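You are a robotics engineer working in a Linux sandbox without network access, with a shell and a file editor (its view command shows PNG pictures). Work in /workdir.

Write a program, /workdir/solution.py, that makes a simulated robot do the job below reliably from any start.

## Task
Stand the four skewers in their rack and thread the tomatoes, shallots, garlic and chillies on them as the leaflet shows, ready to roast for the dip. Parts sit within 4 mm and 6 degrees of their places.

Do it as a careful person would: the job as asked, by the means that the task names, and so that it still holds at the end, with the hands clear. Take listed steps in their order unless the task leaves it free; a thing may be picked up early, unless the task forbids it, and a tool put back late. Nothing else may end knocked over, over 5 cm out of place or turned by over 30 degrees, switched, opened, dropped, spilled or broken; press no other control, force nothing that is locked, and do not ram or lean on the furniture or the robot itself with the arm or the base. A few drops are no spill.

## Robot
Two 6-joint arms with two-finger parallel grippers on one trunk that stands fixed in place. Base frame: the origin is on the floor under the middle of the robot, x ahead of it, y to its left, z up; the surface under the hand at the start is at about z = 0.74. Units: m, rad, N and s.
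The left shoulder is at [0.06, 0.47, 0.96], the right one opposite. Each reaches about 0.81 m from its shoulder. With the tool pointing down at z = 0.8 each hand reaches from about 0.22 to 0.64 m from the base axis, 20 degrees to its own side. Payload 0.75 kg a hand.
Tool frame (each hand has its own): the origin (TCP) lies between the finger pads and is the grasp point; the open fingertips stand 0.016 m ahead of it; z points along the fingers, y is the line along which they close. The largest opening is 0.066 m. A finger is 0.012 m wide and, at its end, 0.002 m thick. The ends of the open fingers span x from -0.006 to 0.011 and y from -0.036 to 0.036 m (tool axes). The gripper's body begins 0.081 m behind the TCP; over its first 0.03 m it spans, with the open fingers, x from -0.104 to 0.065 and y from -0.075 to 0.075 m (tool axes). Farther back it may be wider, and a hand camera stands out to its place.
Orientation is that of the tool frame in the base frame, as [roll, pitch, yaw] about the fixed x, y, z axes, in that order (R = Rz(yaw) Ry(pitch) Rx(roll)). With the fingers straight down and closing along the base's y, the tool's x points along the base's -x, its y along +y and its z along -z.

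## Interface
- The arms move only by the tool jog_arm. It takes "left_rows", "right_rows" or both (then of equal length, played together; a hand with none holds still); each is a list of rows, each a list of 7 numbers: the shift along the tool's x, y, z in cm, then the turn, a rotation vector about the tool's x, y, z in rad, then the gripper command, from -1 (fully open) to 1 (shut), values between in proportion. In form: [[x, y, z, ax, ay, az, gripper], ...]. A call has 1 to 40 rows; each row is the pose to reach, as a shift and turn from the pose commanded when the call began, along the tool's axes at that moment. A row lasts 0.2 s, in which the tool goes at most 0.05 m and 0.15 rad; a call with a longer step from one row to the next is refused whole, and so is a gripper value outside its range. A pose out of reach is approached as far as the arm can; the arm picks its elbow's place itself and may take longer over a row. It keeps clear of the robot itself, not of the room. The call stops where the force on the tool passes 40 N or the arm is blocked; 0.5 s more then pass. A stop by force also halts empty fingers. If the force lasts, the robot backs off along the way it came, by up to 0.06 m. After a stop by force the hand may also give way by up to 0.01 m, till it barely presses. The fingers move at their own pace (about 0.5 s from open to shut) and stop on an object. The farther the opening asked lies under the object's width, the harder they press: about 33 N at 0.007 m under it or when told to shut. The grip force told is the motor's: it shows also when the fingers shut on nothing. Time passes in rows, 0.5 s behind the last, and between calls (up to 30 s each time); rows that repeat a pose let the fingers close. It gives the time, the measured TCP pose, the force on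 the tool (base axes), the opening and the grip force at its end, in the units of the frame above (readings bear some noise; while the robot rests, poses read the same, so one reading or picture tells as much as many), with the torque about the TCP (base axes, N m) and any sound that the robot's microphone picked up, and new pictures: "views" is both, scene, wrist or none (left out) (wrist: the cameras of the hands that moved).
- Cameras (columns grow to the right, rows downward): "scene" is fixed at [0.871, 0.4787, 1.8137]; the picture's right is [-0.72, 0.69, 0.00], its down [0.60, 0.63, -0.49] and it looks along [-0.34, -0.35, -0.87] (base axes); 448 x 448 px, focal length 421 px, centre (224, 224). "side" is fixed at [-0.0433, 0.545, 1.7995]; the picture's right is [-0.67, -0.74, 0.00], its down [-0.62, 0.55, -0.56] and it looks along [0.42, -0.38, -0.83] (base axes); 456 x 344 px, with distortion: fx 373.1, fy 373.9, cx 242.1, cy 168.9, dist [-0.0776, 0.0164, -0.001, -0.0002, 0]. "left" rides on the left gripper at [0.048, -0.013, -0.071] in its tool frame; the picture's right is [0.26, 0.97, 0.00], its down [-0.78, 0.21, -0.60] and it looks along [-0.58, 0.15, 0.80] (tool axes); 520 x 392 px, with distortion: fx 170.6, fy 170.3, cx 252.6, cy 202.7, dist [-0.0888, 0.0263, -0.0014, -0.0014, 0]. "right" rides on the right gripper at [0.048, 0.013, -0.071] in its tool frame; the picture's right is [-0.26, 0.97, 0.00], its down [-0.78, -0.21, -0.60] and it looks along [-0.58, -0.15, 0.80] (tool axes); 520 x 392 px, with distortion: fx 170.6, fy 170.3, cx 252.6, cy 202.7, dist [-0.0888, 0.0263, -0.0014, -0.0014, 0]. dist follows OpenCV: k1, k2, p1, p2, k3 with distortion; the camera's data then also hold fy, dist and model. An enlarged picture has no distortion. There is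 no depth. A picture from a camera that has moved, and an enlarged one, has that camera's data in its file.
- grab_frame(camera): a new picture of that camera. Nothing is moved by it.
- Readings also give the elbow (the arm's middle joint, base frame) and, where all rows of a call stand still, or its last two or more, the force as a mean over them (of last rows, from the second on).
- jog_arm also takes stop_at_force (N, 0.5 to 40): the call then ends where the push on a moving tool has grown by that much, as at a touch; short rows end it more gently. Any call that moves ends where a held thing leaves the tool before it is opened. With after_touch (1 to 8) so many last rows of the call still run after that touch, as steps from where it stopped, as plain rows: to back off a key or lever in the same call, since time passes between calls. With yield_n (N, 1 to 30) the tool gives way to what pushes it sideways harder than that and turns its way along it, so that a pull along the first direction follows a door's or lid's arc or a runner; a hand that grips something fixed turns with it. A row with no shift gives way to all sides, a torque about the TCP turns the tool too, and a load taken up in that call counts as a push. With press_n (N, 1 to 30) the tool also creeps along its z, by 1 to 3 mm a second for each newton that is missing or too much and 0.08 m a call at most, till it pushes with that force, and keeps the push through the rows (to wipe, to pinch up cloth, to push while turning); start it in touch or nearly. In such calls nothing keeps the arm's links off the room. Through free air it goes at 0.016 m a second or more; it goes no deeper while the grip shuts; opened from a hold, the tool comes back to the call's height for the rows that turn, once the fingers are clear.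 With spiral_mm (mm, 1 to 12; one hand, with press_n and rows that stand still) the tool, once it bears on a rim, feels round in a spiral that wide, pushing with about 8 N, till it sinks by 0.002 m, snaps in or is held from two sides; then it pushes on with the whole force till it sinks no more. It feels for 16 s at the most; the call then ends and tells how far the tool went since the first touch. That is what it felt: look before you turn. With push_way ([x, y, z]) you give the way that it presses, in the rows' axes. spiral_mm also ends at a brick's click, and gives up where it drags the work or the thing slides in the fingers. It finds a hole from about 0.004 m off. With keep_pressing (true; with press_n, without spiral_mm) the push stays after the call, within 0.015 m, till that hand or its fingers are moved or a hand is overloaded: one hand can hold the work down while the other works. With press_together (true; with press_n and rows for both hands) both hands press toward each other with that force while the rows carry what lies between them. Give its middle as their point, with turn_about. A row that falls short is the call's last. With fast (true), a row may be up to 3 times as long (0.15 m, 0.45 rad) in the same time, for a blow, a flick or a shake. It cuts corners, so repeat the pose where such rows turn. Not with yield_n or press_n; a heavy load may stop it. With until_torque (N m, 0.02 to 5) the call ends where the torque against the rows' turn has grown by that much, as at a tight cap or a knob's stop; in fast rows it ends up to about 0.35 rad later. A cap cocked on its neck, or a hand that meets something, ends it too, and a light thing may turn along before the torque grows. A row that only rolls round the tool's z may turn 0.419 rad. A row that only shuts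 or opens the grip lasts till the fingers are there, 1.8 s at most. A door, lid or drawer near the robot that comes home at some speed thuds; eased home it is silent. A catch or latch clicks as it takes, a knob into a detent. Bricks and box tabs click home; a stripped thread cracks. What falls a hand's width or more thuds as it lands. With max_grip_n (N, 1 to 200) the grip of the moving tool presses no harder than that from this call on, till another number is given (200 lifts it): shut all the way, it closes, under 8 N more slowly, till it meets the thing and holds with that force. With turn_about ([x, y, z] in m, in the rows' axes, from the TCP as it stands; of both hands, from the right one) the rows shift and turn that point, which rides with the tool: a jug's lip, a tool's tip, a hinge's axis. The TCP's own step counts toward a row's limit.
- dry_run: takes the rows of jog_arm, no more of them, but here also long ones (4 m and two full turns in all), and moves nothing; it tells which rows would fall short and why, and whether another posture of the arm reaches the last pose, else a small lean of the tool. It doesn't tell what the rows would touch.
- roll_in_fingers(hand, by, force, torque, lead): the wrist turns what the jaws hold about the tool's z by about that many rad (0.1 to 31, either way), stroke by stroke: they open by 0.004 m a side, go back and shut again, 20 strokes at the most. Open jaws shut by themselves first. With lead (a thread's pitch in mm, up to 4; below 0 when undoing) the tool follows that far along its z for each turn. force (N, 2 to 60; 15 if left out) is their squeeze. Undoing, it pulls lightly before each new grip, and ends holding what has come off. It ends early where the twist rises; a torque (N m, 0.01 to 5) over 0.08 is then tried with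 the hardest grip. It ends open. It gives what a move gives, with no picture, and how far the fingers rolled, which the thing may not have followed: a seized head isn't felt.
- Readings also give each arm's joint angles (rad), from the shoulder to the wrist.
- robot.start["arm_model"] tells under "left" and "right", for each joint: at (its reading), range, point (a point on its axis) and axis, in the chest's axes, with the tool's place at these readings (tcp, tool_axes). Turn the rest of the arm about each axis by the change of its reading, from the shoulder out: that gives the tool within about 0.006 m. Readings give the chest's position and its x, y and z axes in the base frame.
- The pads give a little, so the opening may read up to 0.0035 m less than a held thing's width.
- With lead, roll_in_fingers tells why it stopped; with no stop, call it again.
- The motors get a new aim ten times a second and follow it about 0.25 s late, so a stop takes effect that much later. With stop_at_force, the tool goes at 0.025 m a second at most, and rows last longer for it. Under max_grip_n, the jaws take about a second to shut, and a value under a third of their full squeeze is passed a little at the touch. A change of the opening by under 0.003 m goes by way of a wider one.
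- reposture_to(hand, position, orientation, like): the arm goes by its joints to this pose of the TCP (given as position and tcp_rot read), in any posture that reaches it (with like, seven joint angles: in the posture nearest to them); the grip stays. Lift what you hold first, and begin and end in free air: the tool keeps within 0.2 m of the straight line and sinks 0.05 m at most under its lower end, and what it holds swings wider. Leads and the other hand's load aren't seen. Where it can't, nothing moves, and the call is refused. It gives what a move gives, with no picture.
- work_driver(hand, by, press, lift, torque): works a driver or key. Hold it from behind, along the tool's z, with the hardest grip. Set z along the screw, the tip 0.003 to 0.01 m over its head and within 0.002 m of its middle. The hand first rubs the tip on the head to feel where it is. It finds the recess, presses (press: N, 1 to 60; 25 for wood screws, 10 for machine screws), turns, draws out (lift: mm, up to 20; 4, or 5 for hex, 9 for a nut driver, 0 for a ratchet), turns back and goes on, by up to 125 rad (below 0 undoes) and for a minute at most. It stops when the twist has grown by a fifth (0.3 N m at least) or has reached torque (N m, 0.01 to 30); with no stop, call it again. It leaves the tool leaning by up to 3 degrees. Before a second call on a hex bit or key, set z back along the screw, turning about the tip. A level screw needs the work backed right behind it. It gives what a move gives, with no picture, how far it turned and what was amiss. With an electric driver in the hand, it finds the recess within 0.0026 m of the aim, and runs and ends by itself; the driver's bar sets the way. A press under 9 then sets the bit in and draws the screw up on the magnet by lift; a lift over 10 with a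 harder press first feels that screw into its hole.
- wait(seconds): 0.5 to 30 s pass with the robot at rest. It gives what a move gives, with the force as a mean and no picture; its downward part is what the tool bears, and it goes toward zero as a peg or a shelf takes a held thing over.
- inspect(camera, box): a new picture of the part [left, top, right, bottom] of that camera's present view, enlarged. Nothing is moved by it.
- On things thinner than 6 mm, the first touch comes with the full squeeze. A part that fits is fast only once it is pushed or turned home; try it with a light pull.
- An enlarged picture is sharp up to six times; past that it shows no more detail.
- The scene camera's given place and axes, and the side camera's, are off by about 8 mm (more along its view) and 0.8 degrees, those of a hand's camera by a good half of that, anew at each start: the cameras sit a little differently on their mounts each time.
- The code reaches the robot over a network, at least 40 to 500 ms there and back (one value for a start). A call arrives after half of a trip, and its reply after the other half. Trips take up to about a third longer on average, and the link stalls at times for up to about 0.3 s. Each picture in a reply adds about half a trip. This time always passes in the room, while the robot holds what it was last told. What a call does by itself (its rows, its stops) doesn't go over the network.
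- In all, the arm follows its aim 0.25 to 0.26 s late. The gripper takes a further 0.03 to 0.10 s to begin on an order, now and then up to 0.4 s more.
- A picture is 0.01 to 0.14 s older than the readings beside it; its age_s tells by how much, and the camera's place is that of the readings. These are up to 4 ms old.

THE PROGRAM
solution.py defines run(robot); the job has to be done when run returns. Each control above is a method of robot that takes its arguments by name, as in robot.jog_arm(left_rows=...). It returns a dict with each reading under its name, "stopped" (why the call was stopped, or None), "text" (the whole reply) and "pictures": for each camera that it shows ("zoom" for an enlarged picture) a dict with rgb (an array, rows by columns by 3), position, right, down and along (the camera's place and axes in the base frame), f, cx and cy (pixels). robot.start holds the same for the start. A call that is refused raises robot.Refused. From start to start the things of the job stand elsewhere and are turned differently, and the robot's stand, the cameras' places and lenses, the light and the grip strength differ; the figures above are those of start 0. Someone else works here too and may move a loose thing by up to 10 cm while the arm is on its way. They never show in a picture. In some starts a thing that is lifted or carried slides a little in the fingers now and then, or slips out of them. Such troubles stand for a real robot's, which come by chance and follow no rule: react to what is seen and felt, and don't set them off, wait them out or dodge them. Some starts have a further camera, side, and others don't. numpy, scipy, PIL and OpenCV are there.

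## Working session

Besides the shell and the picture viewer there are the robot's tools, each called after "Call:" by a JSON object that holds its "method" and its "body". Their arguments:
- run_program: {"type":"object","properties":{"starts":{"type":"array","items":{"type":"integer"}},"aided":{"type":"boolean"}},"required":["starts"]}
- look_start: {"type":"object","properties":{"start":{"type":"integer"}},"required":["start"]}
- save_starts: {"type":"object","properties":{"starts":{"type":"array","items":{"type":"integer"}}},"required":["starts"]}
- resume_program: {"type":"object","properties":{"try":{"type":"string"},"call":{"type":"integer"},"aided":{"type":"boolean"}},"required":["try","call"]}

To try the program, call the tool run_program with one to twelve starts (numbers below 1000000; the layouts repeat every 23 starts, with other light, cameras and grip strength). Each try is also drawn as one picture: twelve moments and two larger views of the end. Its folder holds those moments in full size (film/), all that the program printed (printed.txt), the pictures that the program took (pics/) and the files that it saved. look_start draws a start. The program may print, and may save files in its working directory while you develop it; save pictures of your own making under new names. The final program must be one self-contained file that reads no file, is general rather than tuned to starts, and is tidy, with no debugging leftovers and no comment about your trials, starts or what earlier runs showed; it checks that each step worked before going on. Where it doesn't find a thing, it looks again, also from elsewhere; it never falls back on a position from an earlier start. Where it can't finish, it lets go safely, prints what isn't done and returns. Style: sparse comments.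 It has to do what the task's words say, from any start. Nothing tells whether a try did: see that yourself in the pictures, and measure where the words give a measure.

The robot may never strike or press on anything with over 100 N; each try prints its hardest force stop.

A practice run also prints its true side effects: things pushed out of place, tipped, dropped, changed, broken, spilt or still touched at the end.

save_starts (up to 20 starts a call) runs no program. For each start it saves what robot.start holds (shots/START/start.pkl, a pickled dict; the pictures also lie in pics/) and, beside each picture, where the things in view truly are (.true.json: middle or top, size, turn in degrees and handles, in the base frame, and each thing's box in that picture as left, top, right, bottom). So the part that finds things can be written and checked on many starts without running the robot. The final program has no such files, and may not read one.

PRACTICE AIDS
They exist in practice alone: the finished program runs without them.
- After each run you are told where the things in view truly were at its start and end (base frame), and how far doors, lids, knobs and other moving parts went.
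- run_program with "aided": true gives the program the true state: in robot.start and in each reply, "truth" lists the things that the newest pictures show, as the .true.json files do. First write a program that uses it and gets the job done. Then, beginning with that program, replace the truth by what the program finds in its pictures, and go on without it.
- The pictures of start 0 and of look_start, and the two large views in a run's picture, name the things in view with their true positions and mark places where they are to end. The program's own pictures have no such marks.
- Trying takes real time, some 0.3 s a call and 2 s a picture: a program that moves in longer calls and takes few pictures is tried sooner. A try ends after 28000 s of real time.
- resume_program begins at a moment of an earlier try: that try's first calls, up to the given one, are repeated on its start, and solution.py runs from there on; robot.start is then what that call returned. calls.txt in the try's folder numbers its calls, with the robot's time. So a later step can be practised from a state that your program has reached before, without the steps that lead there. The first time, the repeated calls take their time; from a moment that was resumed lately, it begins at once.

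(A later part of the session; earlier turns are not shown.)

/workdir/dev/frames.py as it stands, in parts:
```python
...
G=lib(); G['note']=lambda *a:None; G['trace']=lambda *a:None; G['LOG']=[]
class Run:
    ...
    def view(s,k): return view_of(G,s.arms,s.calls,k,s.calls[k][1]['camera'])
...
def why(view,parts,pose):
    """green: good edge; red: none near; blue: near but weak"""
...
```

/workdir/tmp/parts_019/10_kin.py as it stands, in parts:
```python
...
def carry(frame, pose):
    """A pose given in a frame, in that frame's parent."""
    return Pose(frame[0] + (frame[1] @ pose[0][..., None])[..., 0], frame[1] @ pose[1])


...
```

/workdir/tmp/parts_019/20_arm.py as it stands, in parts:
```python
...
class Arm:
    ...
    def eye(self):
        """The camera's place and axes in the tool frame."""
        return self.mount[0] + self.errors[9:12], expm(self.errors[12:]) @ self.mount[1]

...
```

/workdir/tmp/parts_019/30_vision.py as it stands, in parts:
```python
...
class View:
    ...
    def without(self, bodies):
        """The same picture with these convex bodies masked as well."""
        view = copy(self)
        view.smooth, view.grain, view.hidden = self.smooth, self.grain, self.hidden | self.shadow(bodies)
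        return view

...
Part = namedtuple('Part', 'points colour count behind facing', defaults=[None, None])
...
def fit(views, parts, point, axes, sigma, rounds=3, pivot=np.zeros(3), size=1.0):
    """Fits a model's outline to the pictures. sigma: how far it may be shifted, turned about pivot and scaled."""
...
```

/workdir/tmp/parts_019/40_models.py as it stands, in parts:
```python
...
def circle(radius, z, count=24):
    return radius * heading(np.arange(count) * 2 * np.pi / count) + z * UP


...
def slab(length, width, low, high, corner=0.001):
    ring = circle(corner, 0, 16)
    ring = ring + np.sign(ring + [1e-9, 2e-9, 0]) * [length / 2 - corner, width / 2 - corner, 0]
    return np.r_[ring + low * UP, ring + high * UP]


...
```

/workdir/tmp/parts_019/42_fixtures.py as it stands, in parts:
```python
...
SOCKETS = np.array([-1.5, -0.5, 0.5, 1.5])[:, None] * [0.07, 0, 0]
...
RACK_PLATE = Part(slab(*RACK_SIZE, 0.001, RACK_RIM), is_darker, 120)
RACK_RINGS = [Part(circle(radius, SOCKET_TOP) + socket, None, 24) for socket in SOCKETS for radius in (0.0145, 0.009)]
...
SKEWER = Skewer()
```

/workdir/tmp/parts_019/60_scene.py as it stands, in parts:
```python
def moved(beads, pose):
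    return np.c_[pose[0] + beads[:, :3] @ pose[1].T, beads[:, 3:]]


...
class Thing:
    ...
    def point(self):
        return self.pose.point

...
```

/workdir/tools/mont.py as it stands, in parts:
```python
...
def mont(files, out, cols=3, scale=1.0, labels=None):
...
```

View /workdir/tmp/a.png

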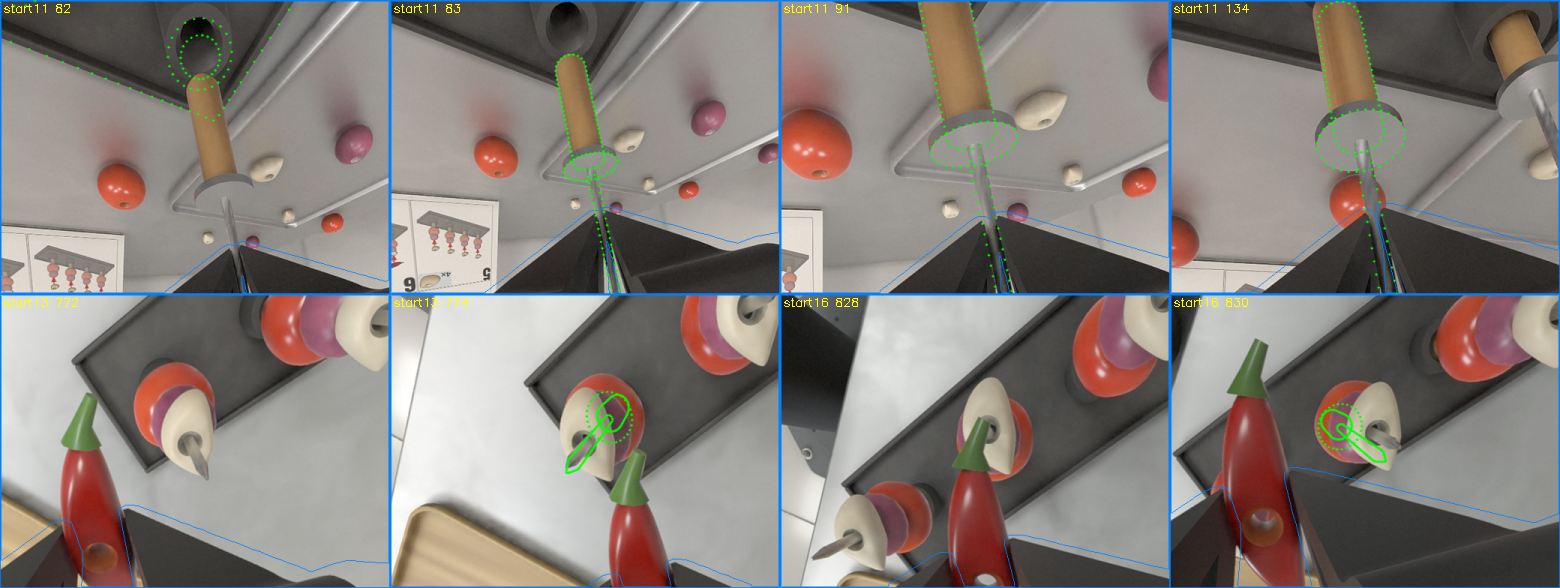

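```bash
cd /workdir && cat > tmp/t47.py <<'E'
import sys; sys.path.insert(0,'/workdir/dev')
from frames import *
import glob,time
globals().update({k:G[k] for k in ('Part','fit','RACK_PLATE','RACK_RINGS','SKEWER','carry','invert','yaw_of','norm','moved','UP','heading')})
P=[RACK_PLATE]+RACK_RINGS
def old(views,pose):
    r=fit(views,[RACK_PLATE],*pose,[0.005,0.005,0.0007,0.002,0.002,0.05])
    return fit(views,P,*r[:2],[0.002,0.002,0.001,0.004,0.004,0.007],4)
def new(views,pose):
    r=fit(views,P,*pose,[0.004,0.004,0.003,0.002,0.002,0.02],3)
    return fit(views,P,*r[:2],[0.001,0.001,0.001,0.004,0.004,0.007],3)
allsc=[]
for d in sorted(glob.glob('runs/019_*')):
    d=d[5:]; r=Run(d)
    ts=[t for t in r.traces if t[1]=='rack']
    allsc+=[t[2].score for t in ts]
    for t in ts:
        by=r.calls[t[0]][1]['_by']
        if 'stand_skewer' in by and 'review' not in by and t[2].score<0.8:
            ks=[t[0]] if 'check_rack' in by else [t[0]-1,t[0]]
            views=[r.view(k) for k in ks]
            lt=next(x for x in r.traces if x[0]>t[0] and x[1]=='load skewer')
            views=[v.without([moved(h,carry(v.tool,lt[3])) for h in SKEWER.hulls]) for v in views]
            a,b=old(views,t[3]),new(views,t[3])
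            print(d[4:],t[0],len(ks),'%.2f'%t[2].score,'| old %.2f'%a.score,((a.point-t[3][0])*1000).round(1),'| new %.2f'%b.score,((b.point-t[3][0])*1000).round(1),'z',b.point[2].round(4))
print(np.percentile(allsc,[0,1,2,5,10,25,50]))
E
python3 tmp/t47.py
```

```text
start10 147 1 0.70 | old 0.70 [0.7 0.2 2. ] | new 0.66 [-0.2 -0.1  3.6] z 0.7432
start10 150 2 0.66 | old 0.66 [-0.2 -0.4  0.9] | new 0.66 [-0.3 -0.4  1. ] z 0.7427
start10 172 1 0.72 | old 0.59 [-1.8 -1.2  0.9] | new 0.59 [-1.8 -1.2  0.9] z 0.7438
start10 175 2 0.79 | old 0.79 [ 0.8  1.3 -0.6] | new 0.79 [ 0.8  1.3 -0.6] z 0.7434
start10 199 1 0.80 | old 0.66 [ 0.3  1.  -0.1] | new 0.66 [ 0.3  0.9 -0.1] z 0.7433
start10 202 2 0.72 | old 0.64 [0.1 0.1 0.3] | new 0.64 [0.1 0.1 0.2] z 0.7435
start10 226 1 0.79 | old 0.61 [ 0.1  0.3 -0.2] | new 0.64 [-1.1 -1.  -0.1] z 0.7433
start10 229 2 0.76 | old 0.64 [ 0.1  0.1 -0.1] | new 0.64 [ 0.1  0.1 -0.2] z 0.7434
start11 79 1 0.72 | old 0.72 [ 0.5  0.  -3.9] | new 0.69 [ 1.3  0.3 -5.5] z 0.735
start11 82 2 0.48 | old 0.48 [ 3.9  4.2 -0.1] | new 0.57 [ 0.6  0.2 -0.2] z 0.7364
start11 94 1 0.63 | old 0.63 [-4.2 -1.7  0.2] | new 0.65 [-4.2 -1.9  0.7] z 0.7372
start11 97 2 0.59 | old 0.59 [ 1.  -0.2 -1.2] | new 0.52 [ 0.5 -0.2 -1.3] z 0.7354
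start11 124 1 0.50 | old 0.48 [-0.8 -1.8 -0.6] | new 0.63 [-1.5 -6.8  1.2] z 0.7372
start11 127 2 0.46 | old 0.42 [ 3.9 -1.6 -1.8] | new 0.54 [-3.1 -6.1  3.9] z 0.7399
start11 137 1 0.60 | old 0.57 [-6.6 -1.7  1. ] | new 0.56 [-6.5 -2.   1.3] z 0.7373
start11 140 2 0.56 | old 0.48 [-0.6  4.8 -0.8] | new 0.57 [-0.2 -0.3 -0.6] z 0.7364
start11 150 1 0.51 | old 0.48 [ 2.7  1.8 -2.6] | new 0.50 [ 3.2 -0.6 -3.4] z 0.7328
start11 153 2 0.50 | old 0.43 [-1.7 -1.7  0.6] | new 0.47 [ 2.1 -1.3  0.3] z 0.7363
start11 163 1 0.60 | old 0.58 [ 3.5 -3.1 -1.4] | new 0.60 [-1.  -6.5  5. ] z 0.7415
start11 166 2 0.43 | old 0.40 [1.1 0.8 1.5] | new 0.40 [1.  0.7 1.6] z 0.7376
start11 173 1 0.77 | old 0.63 [ 0.2 -1.8  1.5] | new 0.60 [ 0.4 -1.5  3. ] z 0.7431
start11 176 2 0.66 | old 0.66 [-0.   0.  -0.4] | new 0.66 [-0.   0.  -0.4] z 0.7418
start11 200 1 0.77 | old 0.64 [0.3 0.9 0. ] | new 0.56 [ 0.8  0.7 -2.1] z 0.7396
start11 203 2 0.70 | old 0.66 [-0.2 -0.4 -0.6] | new 0.63 [-0.1 -0.7 -1.1] z 0.7404
start11 227 1 0.70 | old 0.59 [-0.3 -2.7  1.8] | new 0.55 [ 0.7 -0.6 -2.8] z 0.7394
start11 230 2 0.65 | old 0.56 [-0.2  0.1  0. ] | new 0.62 [ 0.8 -0.4 -2.8] z 0.7405
start12 130 1 0.68 | old 0.68 [ 1.2 -0.2  2.1] | new 0.70 [ 0.3 -0.9  3.9] z 0.7414
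start12 133 2 0.69 | old 0.69 [-1.1 -0.3  1.7] | new 0.68 [-1.2 -0.3  2. ] z 0.7416
start12 154 1 0.75 | old 0.69 [-0.2 -0.3  0.2] | new 0.69 [-0.2 -0.3  0.2] z 0.7417
start12 157 2 0.73 | old 0.69 [ 0.1 -0.3 -1. ] | new 0.69 [ 0.2 -0.3 -1.1] z 0.7405
start12 178 1 0.79 | old 0.64 [-0.1 -0.   0.3] | new 0.64 [-0.1 -0.   0.2] z 0.7417
start12 181 2 0.73 | old 0.66 [-0.3 -0.1 -0.3] | new 0.65 [-0.3 -0.1 -0.3] z 0.7412
start12 206 2 0.73 | old 0.61 [0.  0.2 0.2] | new 0.62 [0.  0.3 0.2] z 0.7412
start13 125 1 0.52 | old 0.52 [-0.2 -1.6  2.2] | new 0.53 [-0.2 -1.6  2.1] z 0.7408
start13 128 2 0.55 | old 0.55 [-0.5 -0.   0.5] | new 0.60 [-3.9 -1.7  3.8] z 0.7446
start13 149 1 0.68 | old 0.64 [ 0.4 -0.5 -0.2] | new 0.63 [ 0.4 -0.5 -0.3] z 0.7415
start13 152 2 0.67 | old 0.58 [-0.5 -0.1 -0.6] | new 0.60 [-0.4 -0.1 -0.7] z 0.741
start13 181 2 0.64 | old 0.60 [-0.3 -0.6 -1.2] | new 0.61 [-0.2 -0.6 -1.3] z 0.7396
start13 209 2 0.70 | old 0.66 [-0.2 -0.3 -1.1] | new 0.66 [-0.1 -0.3 -1.3] z 0.7391
start15 110 1 0.62 | old 0.62 [ 0.4 -1.   2. ] | new 0.65 [-0.7 -2.2  4.5] z 0.7411
start15 113 2 0.65 | old 0.65 [-0.4 -0.7  1.8] | new 0.67 [-0.6 -0.8  2.2] z 0.7407
start15 135 1 0.67 | old 0.59 [-0.2 -1.   0.5] | new 0.60 [-0.1 -1.   0.1] z 0.7399
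start15 138 2 0.67 | old 0.61 [-0.2 -0.1 -0.1] | new 0.61 [-0.2 -0.1 -0.1] z 0.7404
start15 161 1 0.68 | old 0.55 [-0.1 -0.8 -0.5] | new 0.54 [-0.  -0.7 -0.6] z 0.7401
start15 164 2 0.64 | old 0.58 [ 0.2  0.1 -0.4] | new 0.58 [ 0.3  0.1 -0.5] z 0.7402
start15 186 1 0.77 | old 0.55 [-0.3 -1.5  0.2] | new 0.56 [-0.4 -1.6  0.2] z 0.741
start15 189 2 0.65 | old 0.57 [ 0.1  0.1 -0.6] | new 0.56 [ 0.1  0.1 -0.8] z 0.7389
start16 113 1 0.68 | old 0.68 [-1.4  0.   0.8] | new 0.67 [-1.3  0.   0.8] z 0.7417
start16 116 2 0.68 | old 0.68 [-0.3  0.3 -0.2] | new 0.68 [-0.3  0.3 -0.3] z 0.7414
start16 144 1 0.74 | old 0.67 [-0.3 -1.1  1.1] | new 0.67 [-0.3 -1.2  1.4] z 0.7424
start16 147 2 0.72 | old 0.71 [-0.5  0.  -1.1] | new 0.72 [-0.5  0.  -1.1] z 0.7411
start16 175 1 0.72 | old 0.57 [-0.3 -0.1  0.6] | new 0.61 [-0.3 -0.2  0.4] z 0.7421
start16 178 2 0.70 | old 0.66 [-0.2 -0.4 -1. ] | new 0.65 [-0.2 -0.4 -1. ] z 0.7416
start16 203 2 0.67 | old 0.59 [ 0.2  0.3 -1.1] | new 0.58 [ 0.3  0.3 -1.3] z 0.7406
start2 110 1 0.54 | old 0.54 [0.5 0.1 0.3] | new 0.59 [-2.  -0.2  3.9] z 0.7426
start2 113 2 0.59 | old 0.59 [ 1.3 -1.1 -1.3] | new 0.58 [ 1.8 -1.  -2.1] z 0.7368
start2 138 1 0.53 | old 0.53 [-3.2  0.3  1.9] | new 0.56 [-4.1 -0.3  3.3] z 0.742
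start2 141 2 0.62 | old 0.54 [-0.4 -0.7  0.5] | new 0.54 [-0.5 -0.7  0.6] z 0.7412
start2 165 1 0.67 | old 0.59 [1.1 0.4 1.3] | new 0.59 [1.1 0.4 1.3] z 0.7431
start2 168 2 0.67 | old 0.61 [-0.6 -0.1 -1.9] | new 0.62 [-0.6 -0.1 -2. ] z 0.7409
start2 190 1 0.79 | old 0.79 [ 1.   1.9 -1.6] | new 0.79 [ 1.1  2.  -2.1] z 0.7398
start3 107 1 0.67 | old 0.67 [-0.7 -0.7  2. ] | new 0.68 [-0.9 -0.9  2.5] z 0.7418
start3 110 2 0.72 | old 0.72 [-0.6  0.8  1.2] | new 0.72 [-0.8  0.8  1.5] z 0.7428
start3 137 1 0.72 | old 0.66 [ 0.3 -0.  -0.5] | new 0.66 [ 0.3 -0.  -0.6] z 0.7426
start3 140 2 0.68 | old 0.65 [ 0.2  0.7 -0.1] | new 0.64 [ 0.2  0.6 -0.1] z 0.7425
start3 162 1 0.73 | old 0.62 [ 0.1 -0.5 -0.4] | new 0.62 [ 0.1 -0.5 -0.4] z 0.7431
start3 165 2 0.71 | old 0.66 [ 0.1  0.5 -1.3] | new 0.66 [ 0.1  0.5 -1.4] z 0.7416
start3 192 2 0.75 | old 0.60 [ 0.4  1.  -0.1] | new 0.62 [ 0.5  0.9 -0.3] z 0.7418
start6 127 1 0.67 | old 0.67 [-1.3 -1.5  1.7] | new 0.67 [-1.4 -1.5  1.9] z 0.7409
start6 130 2 0.54 | old 0.54 [-0.1 -0.3  0.5] | new 0.54 [-0.1 -0.4  0.6] z 0.7413
start6 153 1 0.65 | old 0.61 [-1.2 -0.6  0.1] | new 0.63 [-1.2 -0.7 -0. ] z 0.7408
start6 156 2 0.64 | old 0.57 [-0.  -0.7  0.8] | new 0.56 [-0.1 -0.8  0.9] z 0.7418
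start6 179 1 0.70 | old 0.59 [-0.1  0.3 -0.3] | new 0.59 [-0.1  0.3 -0.3] z 0.7416
start6 182 2 0.66 | old 0.61 [ 0.2 -0.3  0.1] | new 0.62 [ 0.2 -0.3  0.1] z 0.742
start6 203 1 0.76 | old 0.57 [ 0.2  0.4 -0.4] | new 0.57 [ 0.2  0.4 -0.3] z 0.7416
start6 206 2 0.74 | old 0.61 [0.8 0.5 0.1] | new 0.58 [ 0.8  0.6 -0.1] z 0.7413
start8 347 1 0.69 | old 0.69 [0.4 1.1 0.1] | new 0.68 [ 3.  -0.7 -3.2] z 0.7377
start8 350 2 0.71 | old 0.71 [ 1.7 -2.3 -0.2] | new 0.71 [ 1.6 -2.2 -0.1] z 0.7409
start8 374 1 0.66 | old 0.60 [-2.3 -0.4  1.7] | new 0.59 [-2.4 -0.6  1.9] z 0.7431
start8 377 2 0.60 | old 0.57 [-0.5 -0.4 -0.1] | new 0.58 [-0.5 -0.4 -0.1] z 0.7427
start8 399 1 0.75 | old 0.59 [ 0.7 -0.3  0.7] | new 0.59 [ 0.7 -0.3  0.7] z 0.7428
start8 402 2 0.57 | old 0.55 [-1.4  1.2  0.4] | new 0.55 [-1.4  1.1  0.5] z 0.7423
start8 423 1 0.78 | old 0.65 [ 0.5 -1.4  0.3] | new 0.64 [ 0.5 -1.2  0.1] z 0.741
start8 426 2 0.67 | old 0.56 [-1.   0.7 -0.3] | new 0.56 [-0.9  0.7 -0.4] z 0.7416
start9 94 1 0.64 | old 0.64 [-1.1 -0.3  2.7] | new 0.64 [-1.3 -0.3  3.1] z 0.7423
start9 97 2 0.61 | old 0.61 [-0.1 -0.8  0.8] | new 0.59 [-1.2 -1.2  2.3] z 0.7443
start9 120 1 0.74 | old 0.65 [0.1 0.5 0.1] | new 0.66 [0.1 0.6 0.1] z 0.743
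start9 123 2 0.76 | old 0.70 [-0.1 -0.5 -0.7] | new 0.70 [-0.  -0.4 -0.7] z 0.7424
start9 144 1 0.79 | old 0.68 [ 0.5  0.5 -0.1] | new 0.68 [ 0.5  0.6 -0.2] z 0.7426
start9 147 2 0.73 | old 0.70 [-0.3 -0.3 -1.1] | new 0.69 [-0.3 -0.3 -1.2] z 0.7416
start9 171 2 0.71 | old 0.61 [-0.2  0.5 -0.2] | new 0.62 [-0.1  0.5 -0.3] z 0.742
[0.303  0.4957 0.5486 0.6231 0.6762 0.774  0.8677]
```

```bash
cd /workdir && cat > tmp/t48.py <<'E'
import sys; sys.path.insert(0,'/workdir/dev')
from frames import *
P=[G['RACK_PLATE']]+G['RACK_RINGS']
ims=[];names=[]
for d,k,dk in (('019_start11',79,0),('019_start11',82,-1),('019_start11',127,0),('019_start13',128,0),('019_start2',110,0),('019_start12',133,0)):
    r=Run(d); t=[t for t in r.traces if t[0]==k and t[1]=='rack'][0]
    v=r.view(k+dk); 
    v2=G['copy'](v); v2.rgb=(np.clip(v.rgb/150.,0,1)**1.2*255).astype(np.uint8); v2.smooth=v.smooth
    ims.append(why(v2,P,t[2])); names.append('%s %d %.2f'%(d[4:],k+dk,t[2].score))
mont(ims,'tmp/a.png',3,1.0,names)
E
python3 tmp/t48.py
```

```text
(no output)
```

View /workdir/tmp/a.png

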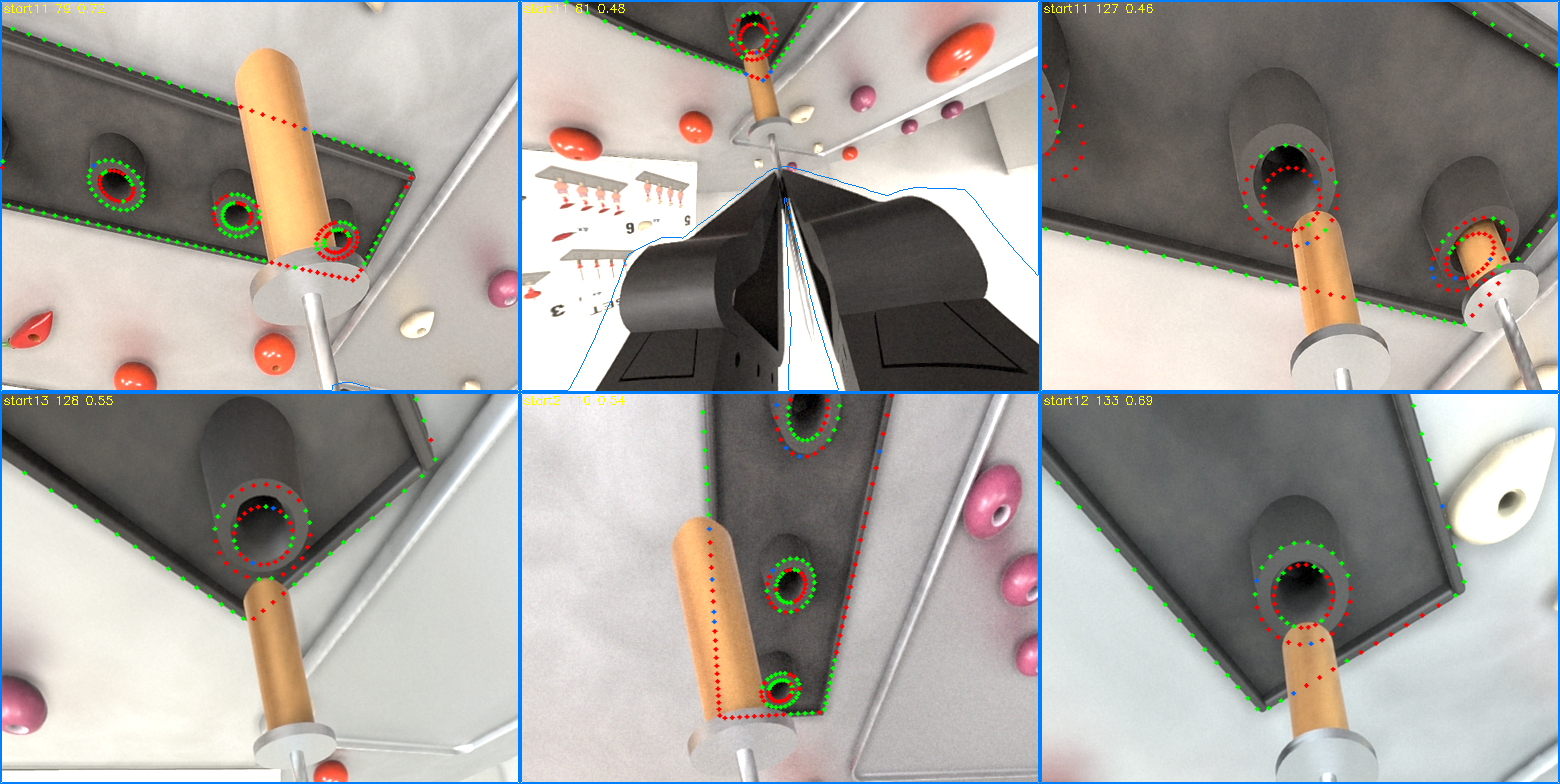

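```bash
cd /workdir && cat > tmp/t49.py <<'E'
import sys; sys.path.insert(0,'/workdir/dev')
from frames import *
import glob,pickle
globals().update({k:G[k] for k in ('Part','fit','SKEWER','carry','moved','slab','circle','cylinder','is_darker','SOCKETS','UP')})
S=[]
for d in ['019_start%d'%k for k in (2,3,6,8,9,10,12,13,15,16,11)]:
    r=Run(d)
    ts=[t for t in r.traces if t[1]=='rack']
    sel=[t for t in ts if 'stand_skewer' in r.calls[t[0]][1]['_by']][:2]+[t for t in ts if 'draw_rack' in r.calls[t[0]][1]['_by']][:1]
    for t in sel:
        by=r.calls[t[0]][1]['_by']
        ks=[t[0]] if 'check_rack' in by or 'draw_rack' in by else [t[0]-1,t[0]]
        views=[r.view(k) for k in ks]
        if 'stand_skewer' in by:
            lt=next(x for x in r.traces if x[0]>t[0] and x[1]=='load skewer')
            views=[v.without([moved(h,carry(v.tool,lt[3])) for h in SKEWER.hulls]) for v in views]
        S.append([views,t[2],t[3]])
def parts(p):
    ro,ri,top,rim,L,W=p/1000
    return [Part(slab(L,W,0.001,rim),is_darker,120)]+[Part(circle(r,top)+s,None,24) for s in SOCKETS for r in (ro,ri)]
def score(p,keep=False):
    P=parts(p); out=[]
    for s in S:
        f=fit(s[0],P,*s[1][:2],[0.002,0.002,0.002,0.004,0.004,0.007],3); out.append(f.score)
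        if keep: s[1]=f
    return np.mean(out)
p=np.array([14.5,9,32,10.5,290,90.]); best=score(p,True); print(len(S),best)
for it in range(2):
    for i,steps in ((1,(0.4,0.8,-0.3)),(0,(0.3,0.6,-0.3)),(3,(0.75,1.5,-0.75)),(2,(-0.7,0.7)),(5,(-0.6,0.6)),(4,(-1,1))):
        c=[(score(p+s*np.eye(6)[i]),s) for s in steps]; m=max(c)
        if m[0]>best: p=p+m[1]*np.eye(6)[i]; best=score(p,True)
    print(p,best)
print(np.array([s[1].score for s in S]).round(2)); print(np.array([s[1].point[2]*1000-740 for s in S]).round(1))
E
time python3 tmp/t49.py
```

```text
32 0.6819345
[ 14.2   9.8  31.3  12.  289.   90.6] 0.8440655
[ 14.2   9.8  31.3  12.  290.   90.6] 0.8454772
[0.8  0.83 0.48 0.89 0.87 0.88 0.88 0.82 0.81 0.88 0.84 0.89 0.83 0.84 0.87 0.92 0.84 0.87 0.87 0.86 0.9  0.76 0.89 0.9  0.83 0.82 0.82 0.87 0.9  0.89 0.88 0.82]
[-0.4 -1.1 -0.2 -0.6 -0.4  0.1 -1.7 -1.3 -0.  -0.4  1.8 -0.  -0.5 -0.4 -0.2  0.8 -0.   0.8 -0.4 -1.1 -1.7 -2.3 -2.2 -0.3 -1.3 -2.8 -0.9 -1.2 -2.1  0.5 -0.9  0.6]
real	1m3.045s
user	1m56.481s
sys	0m0.858s
```

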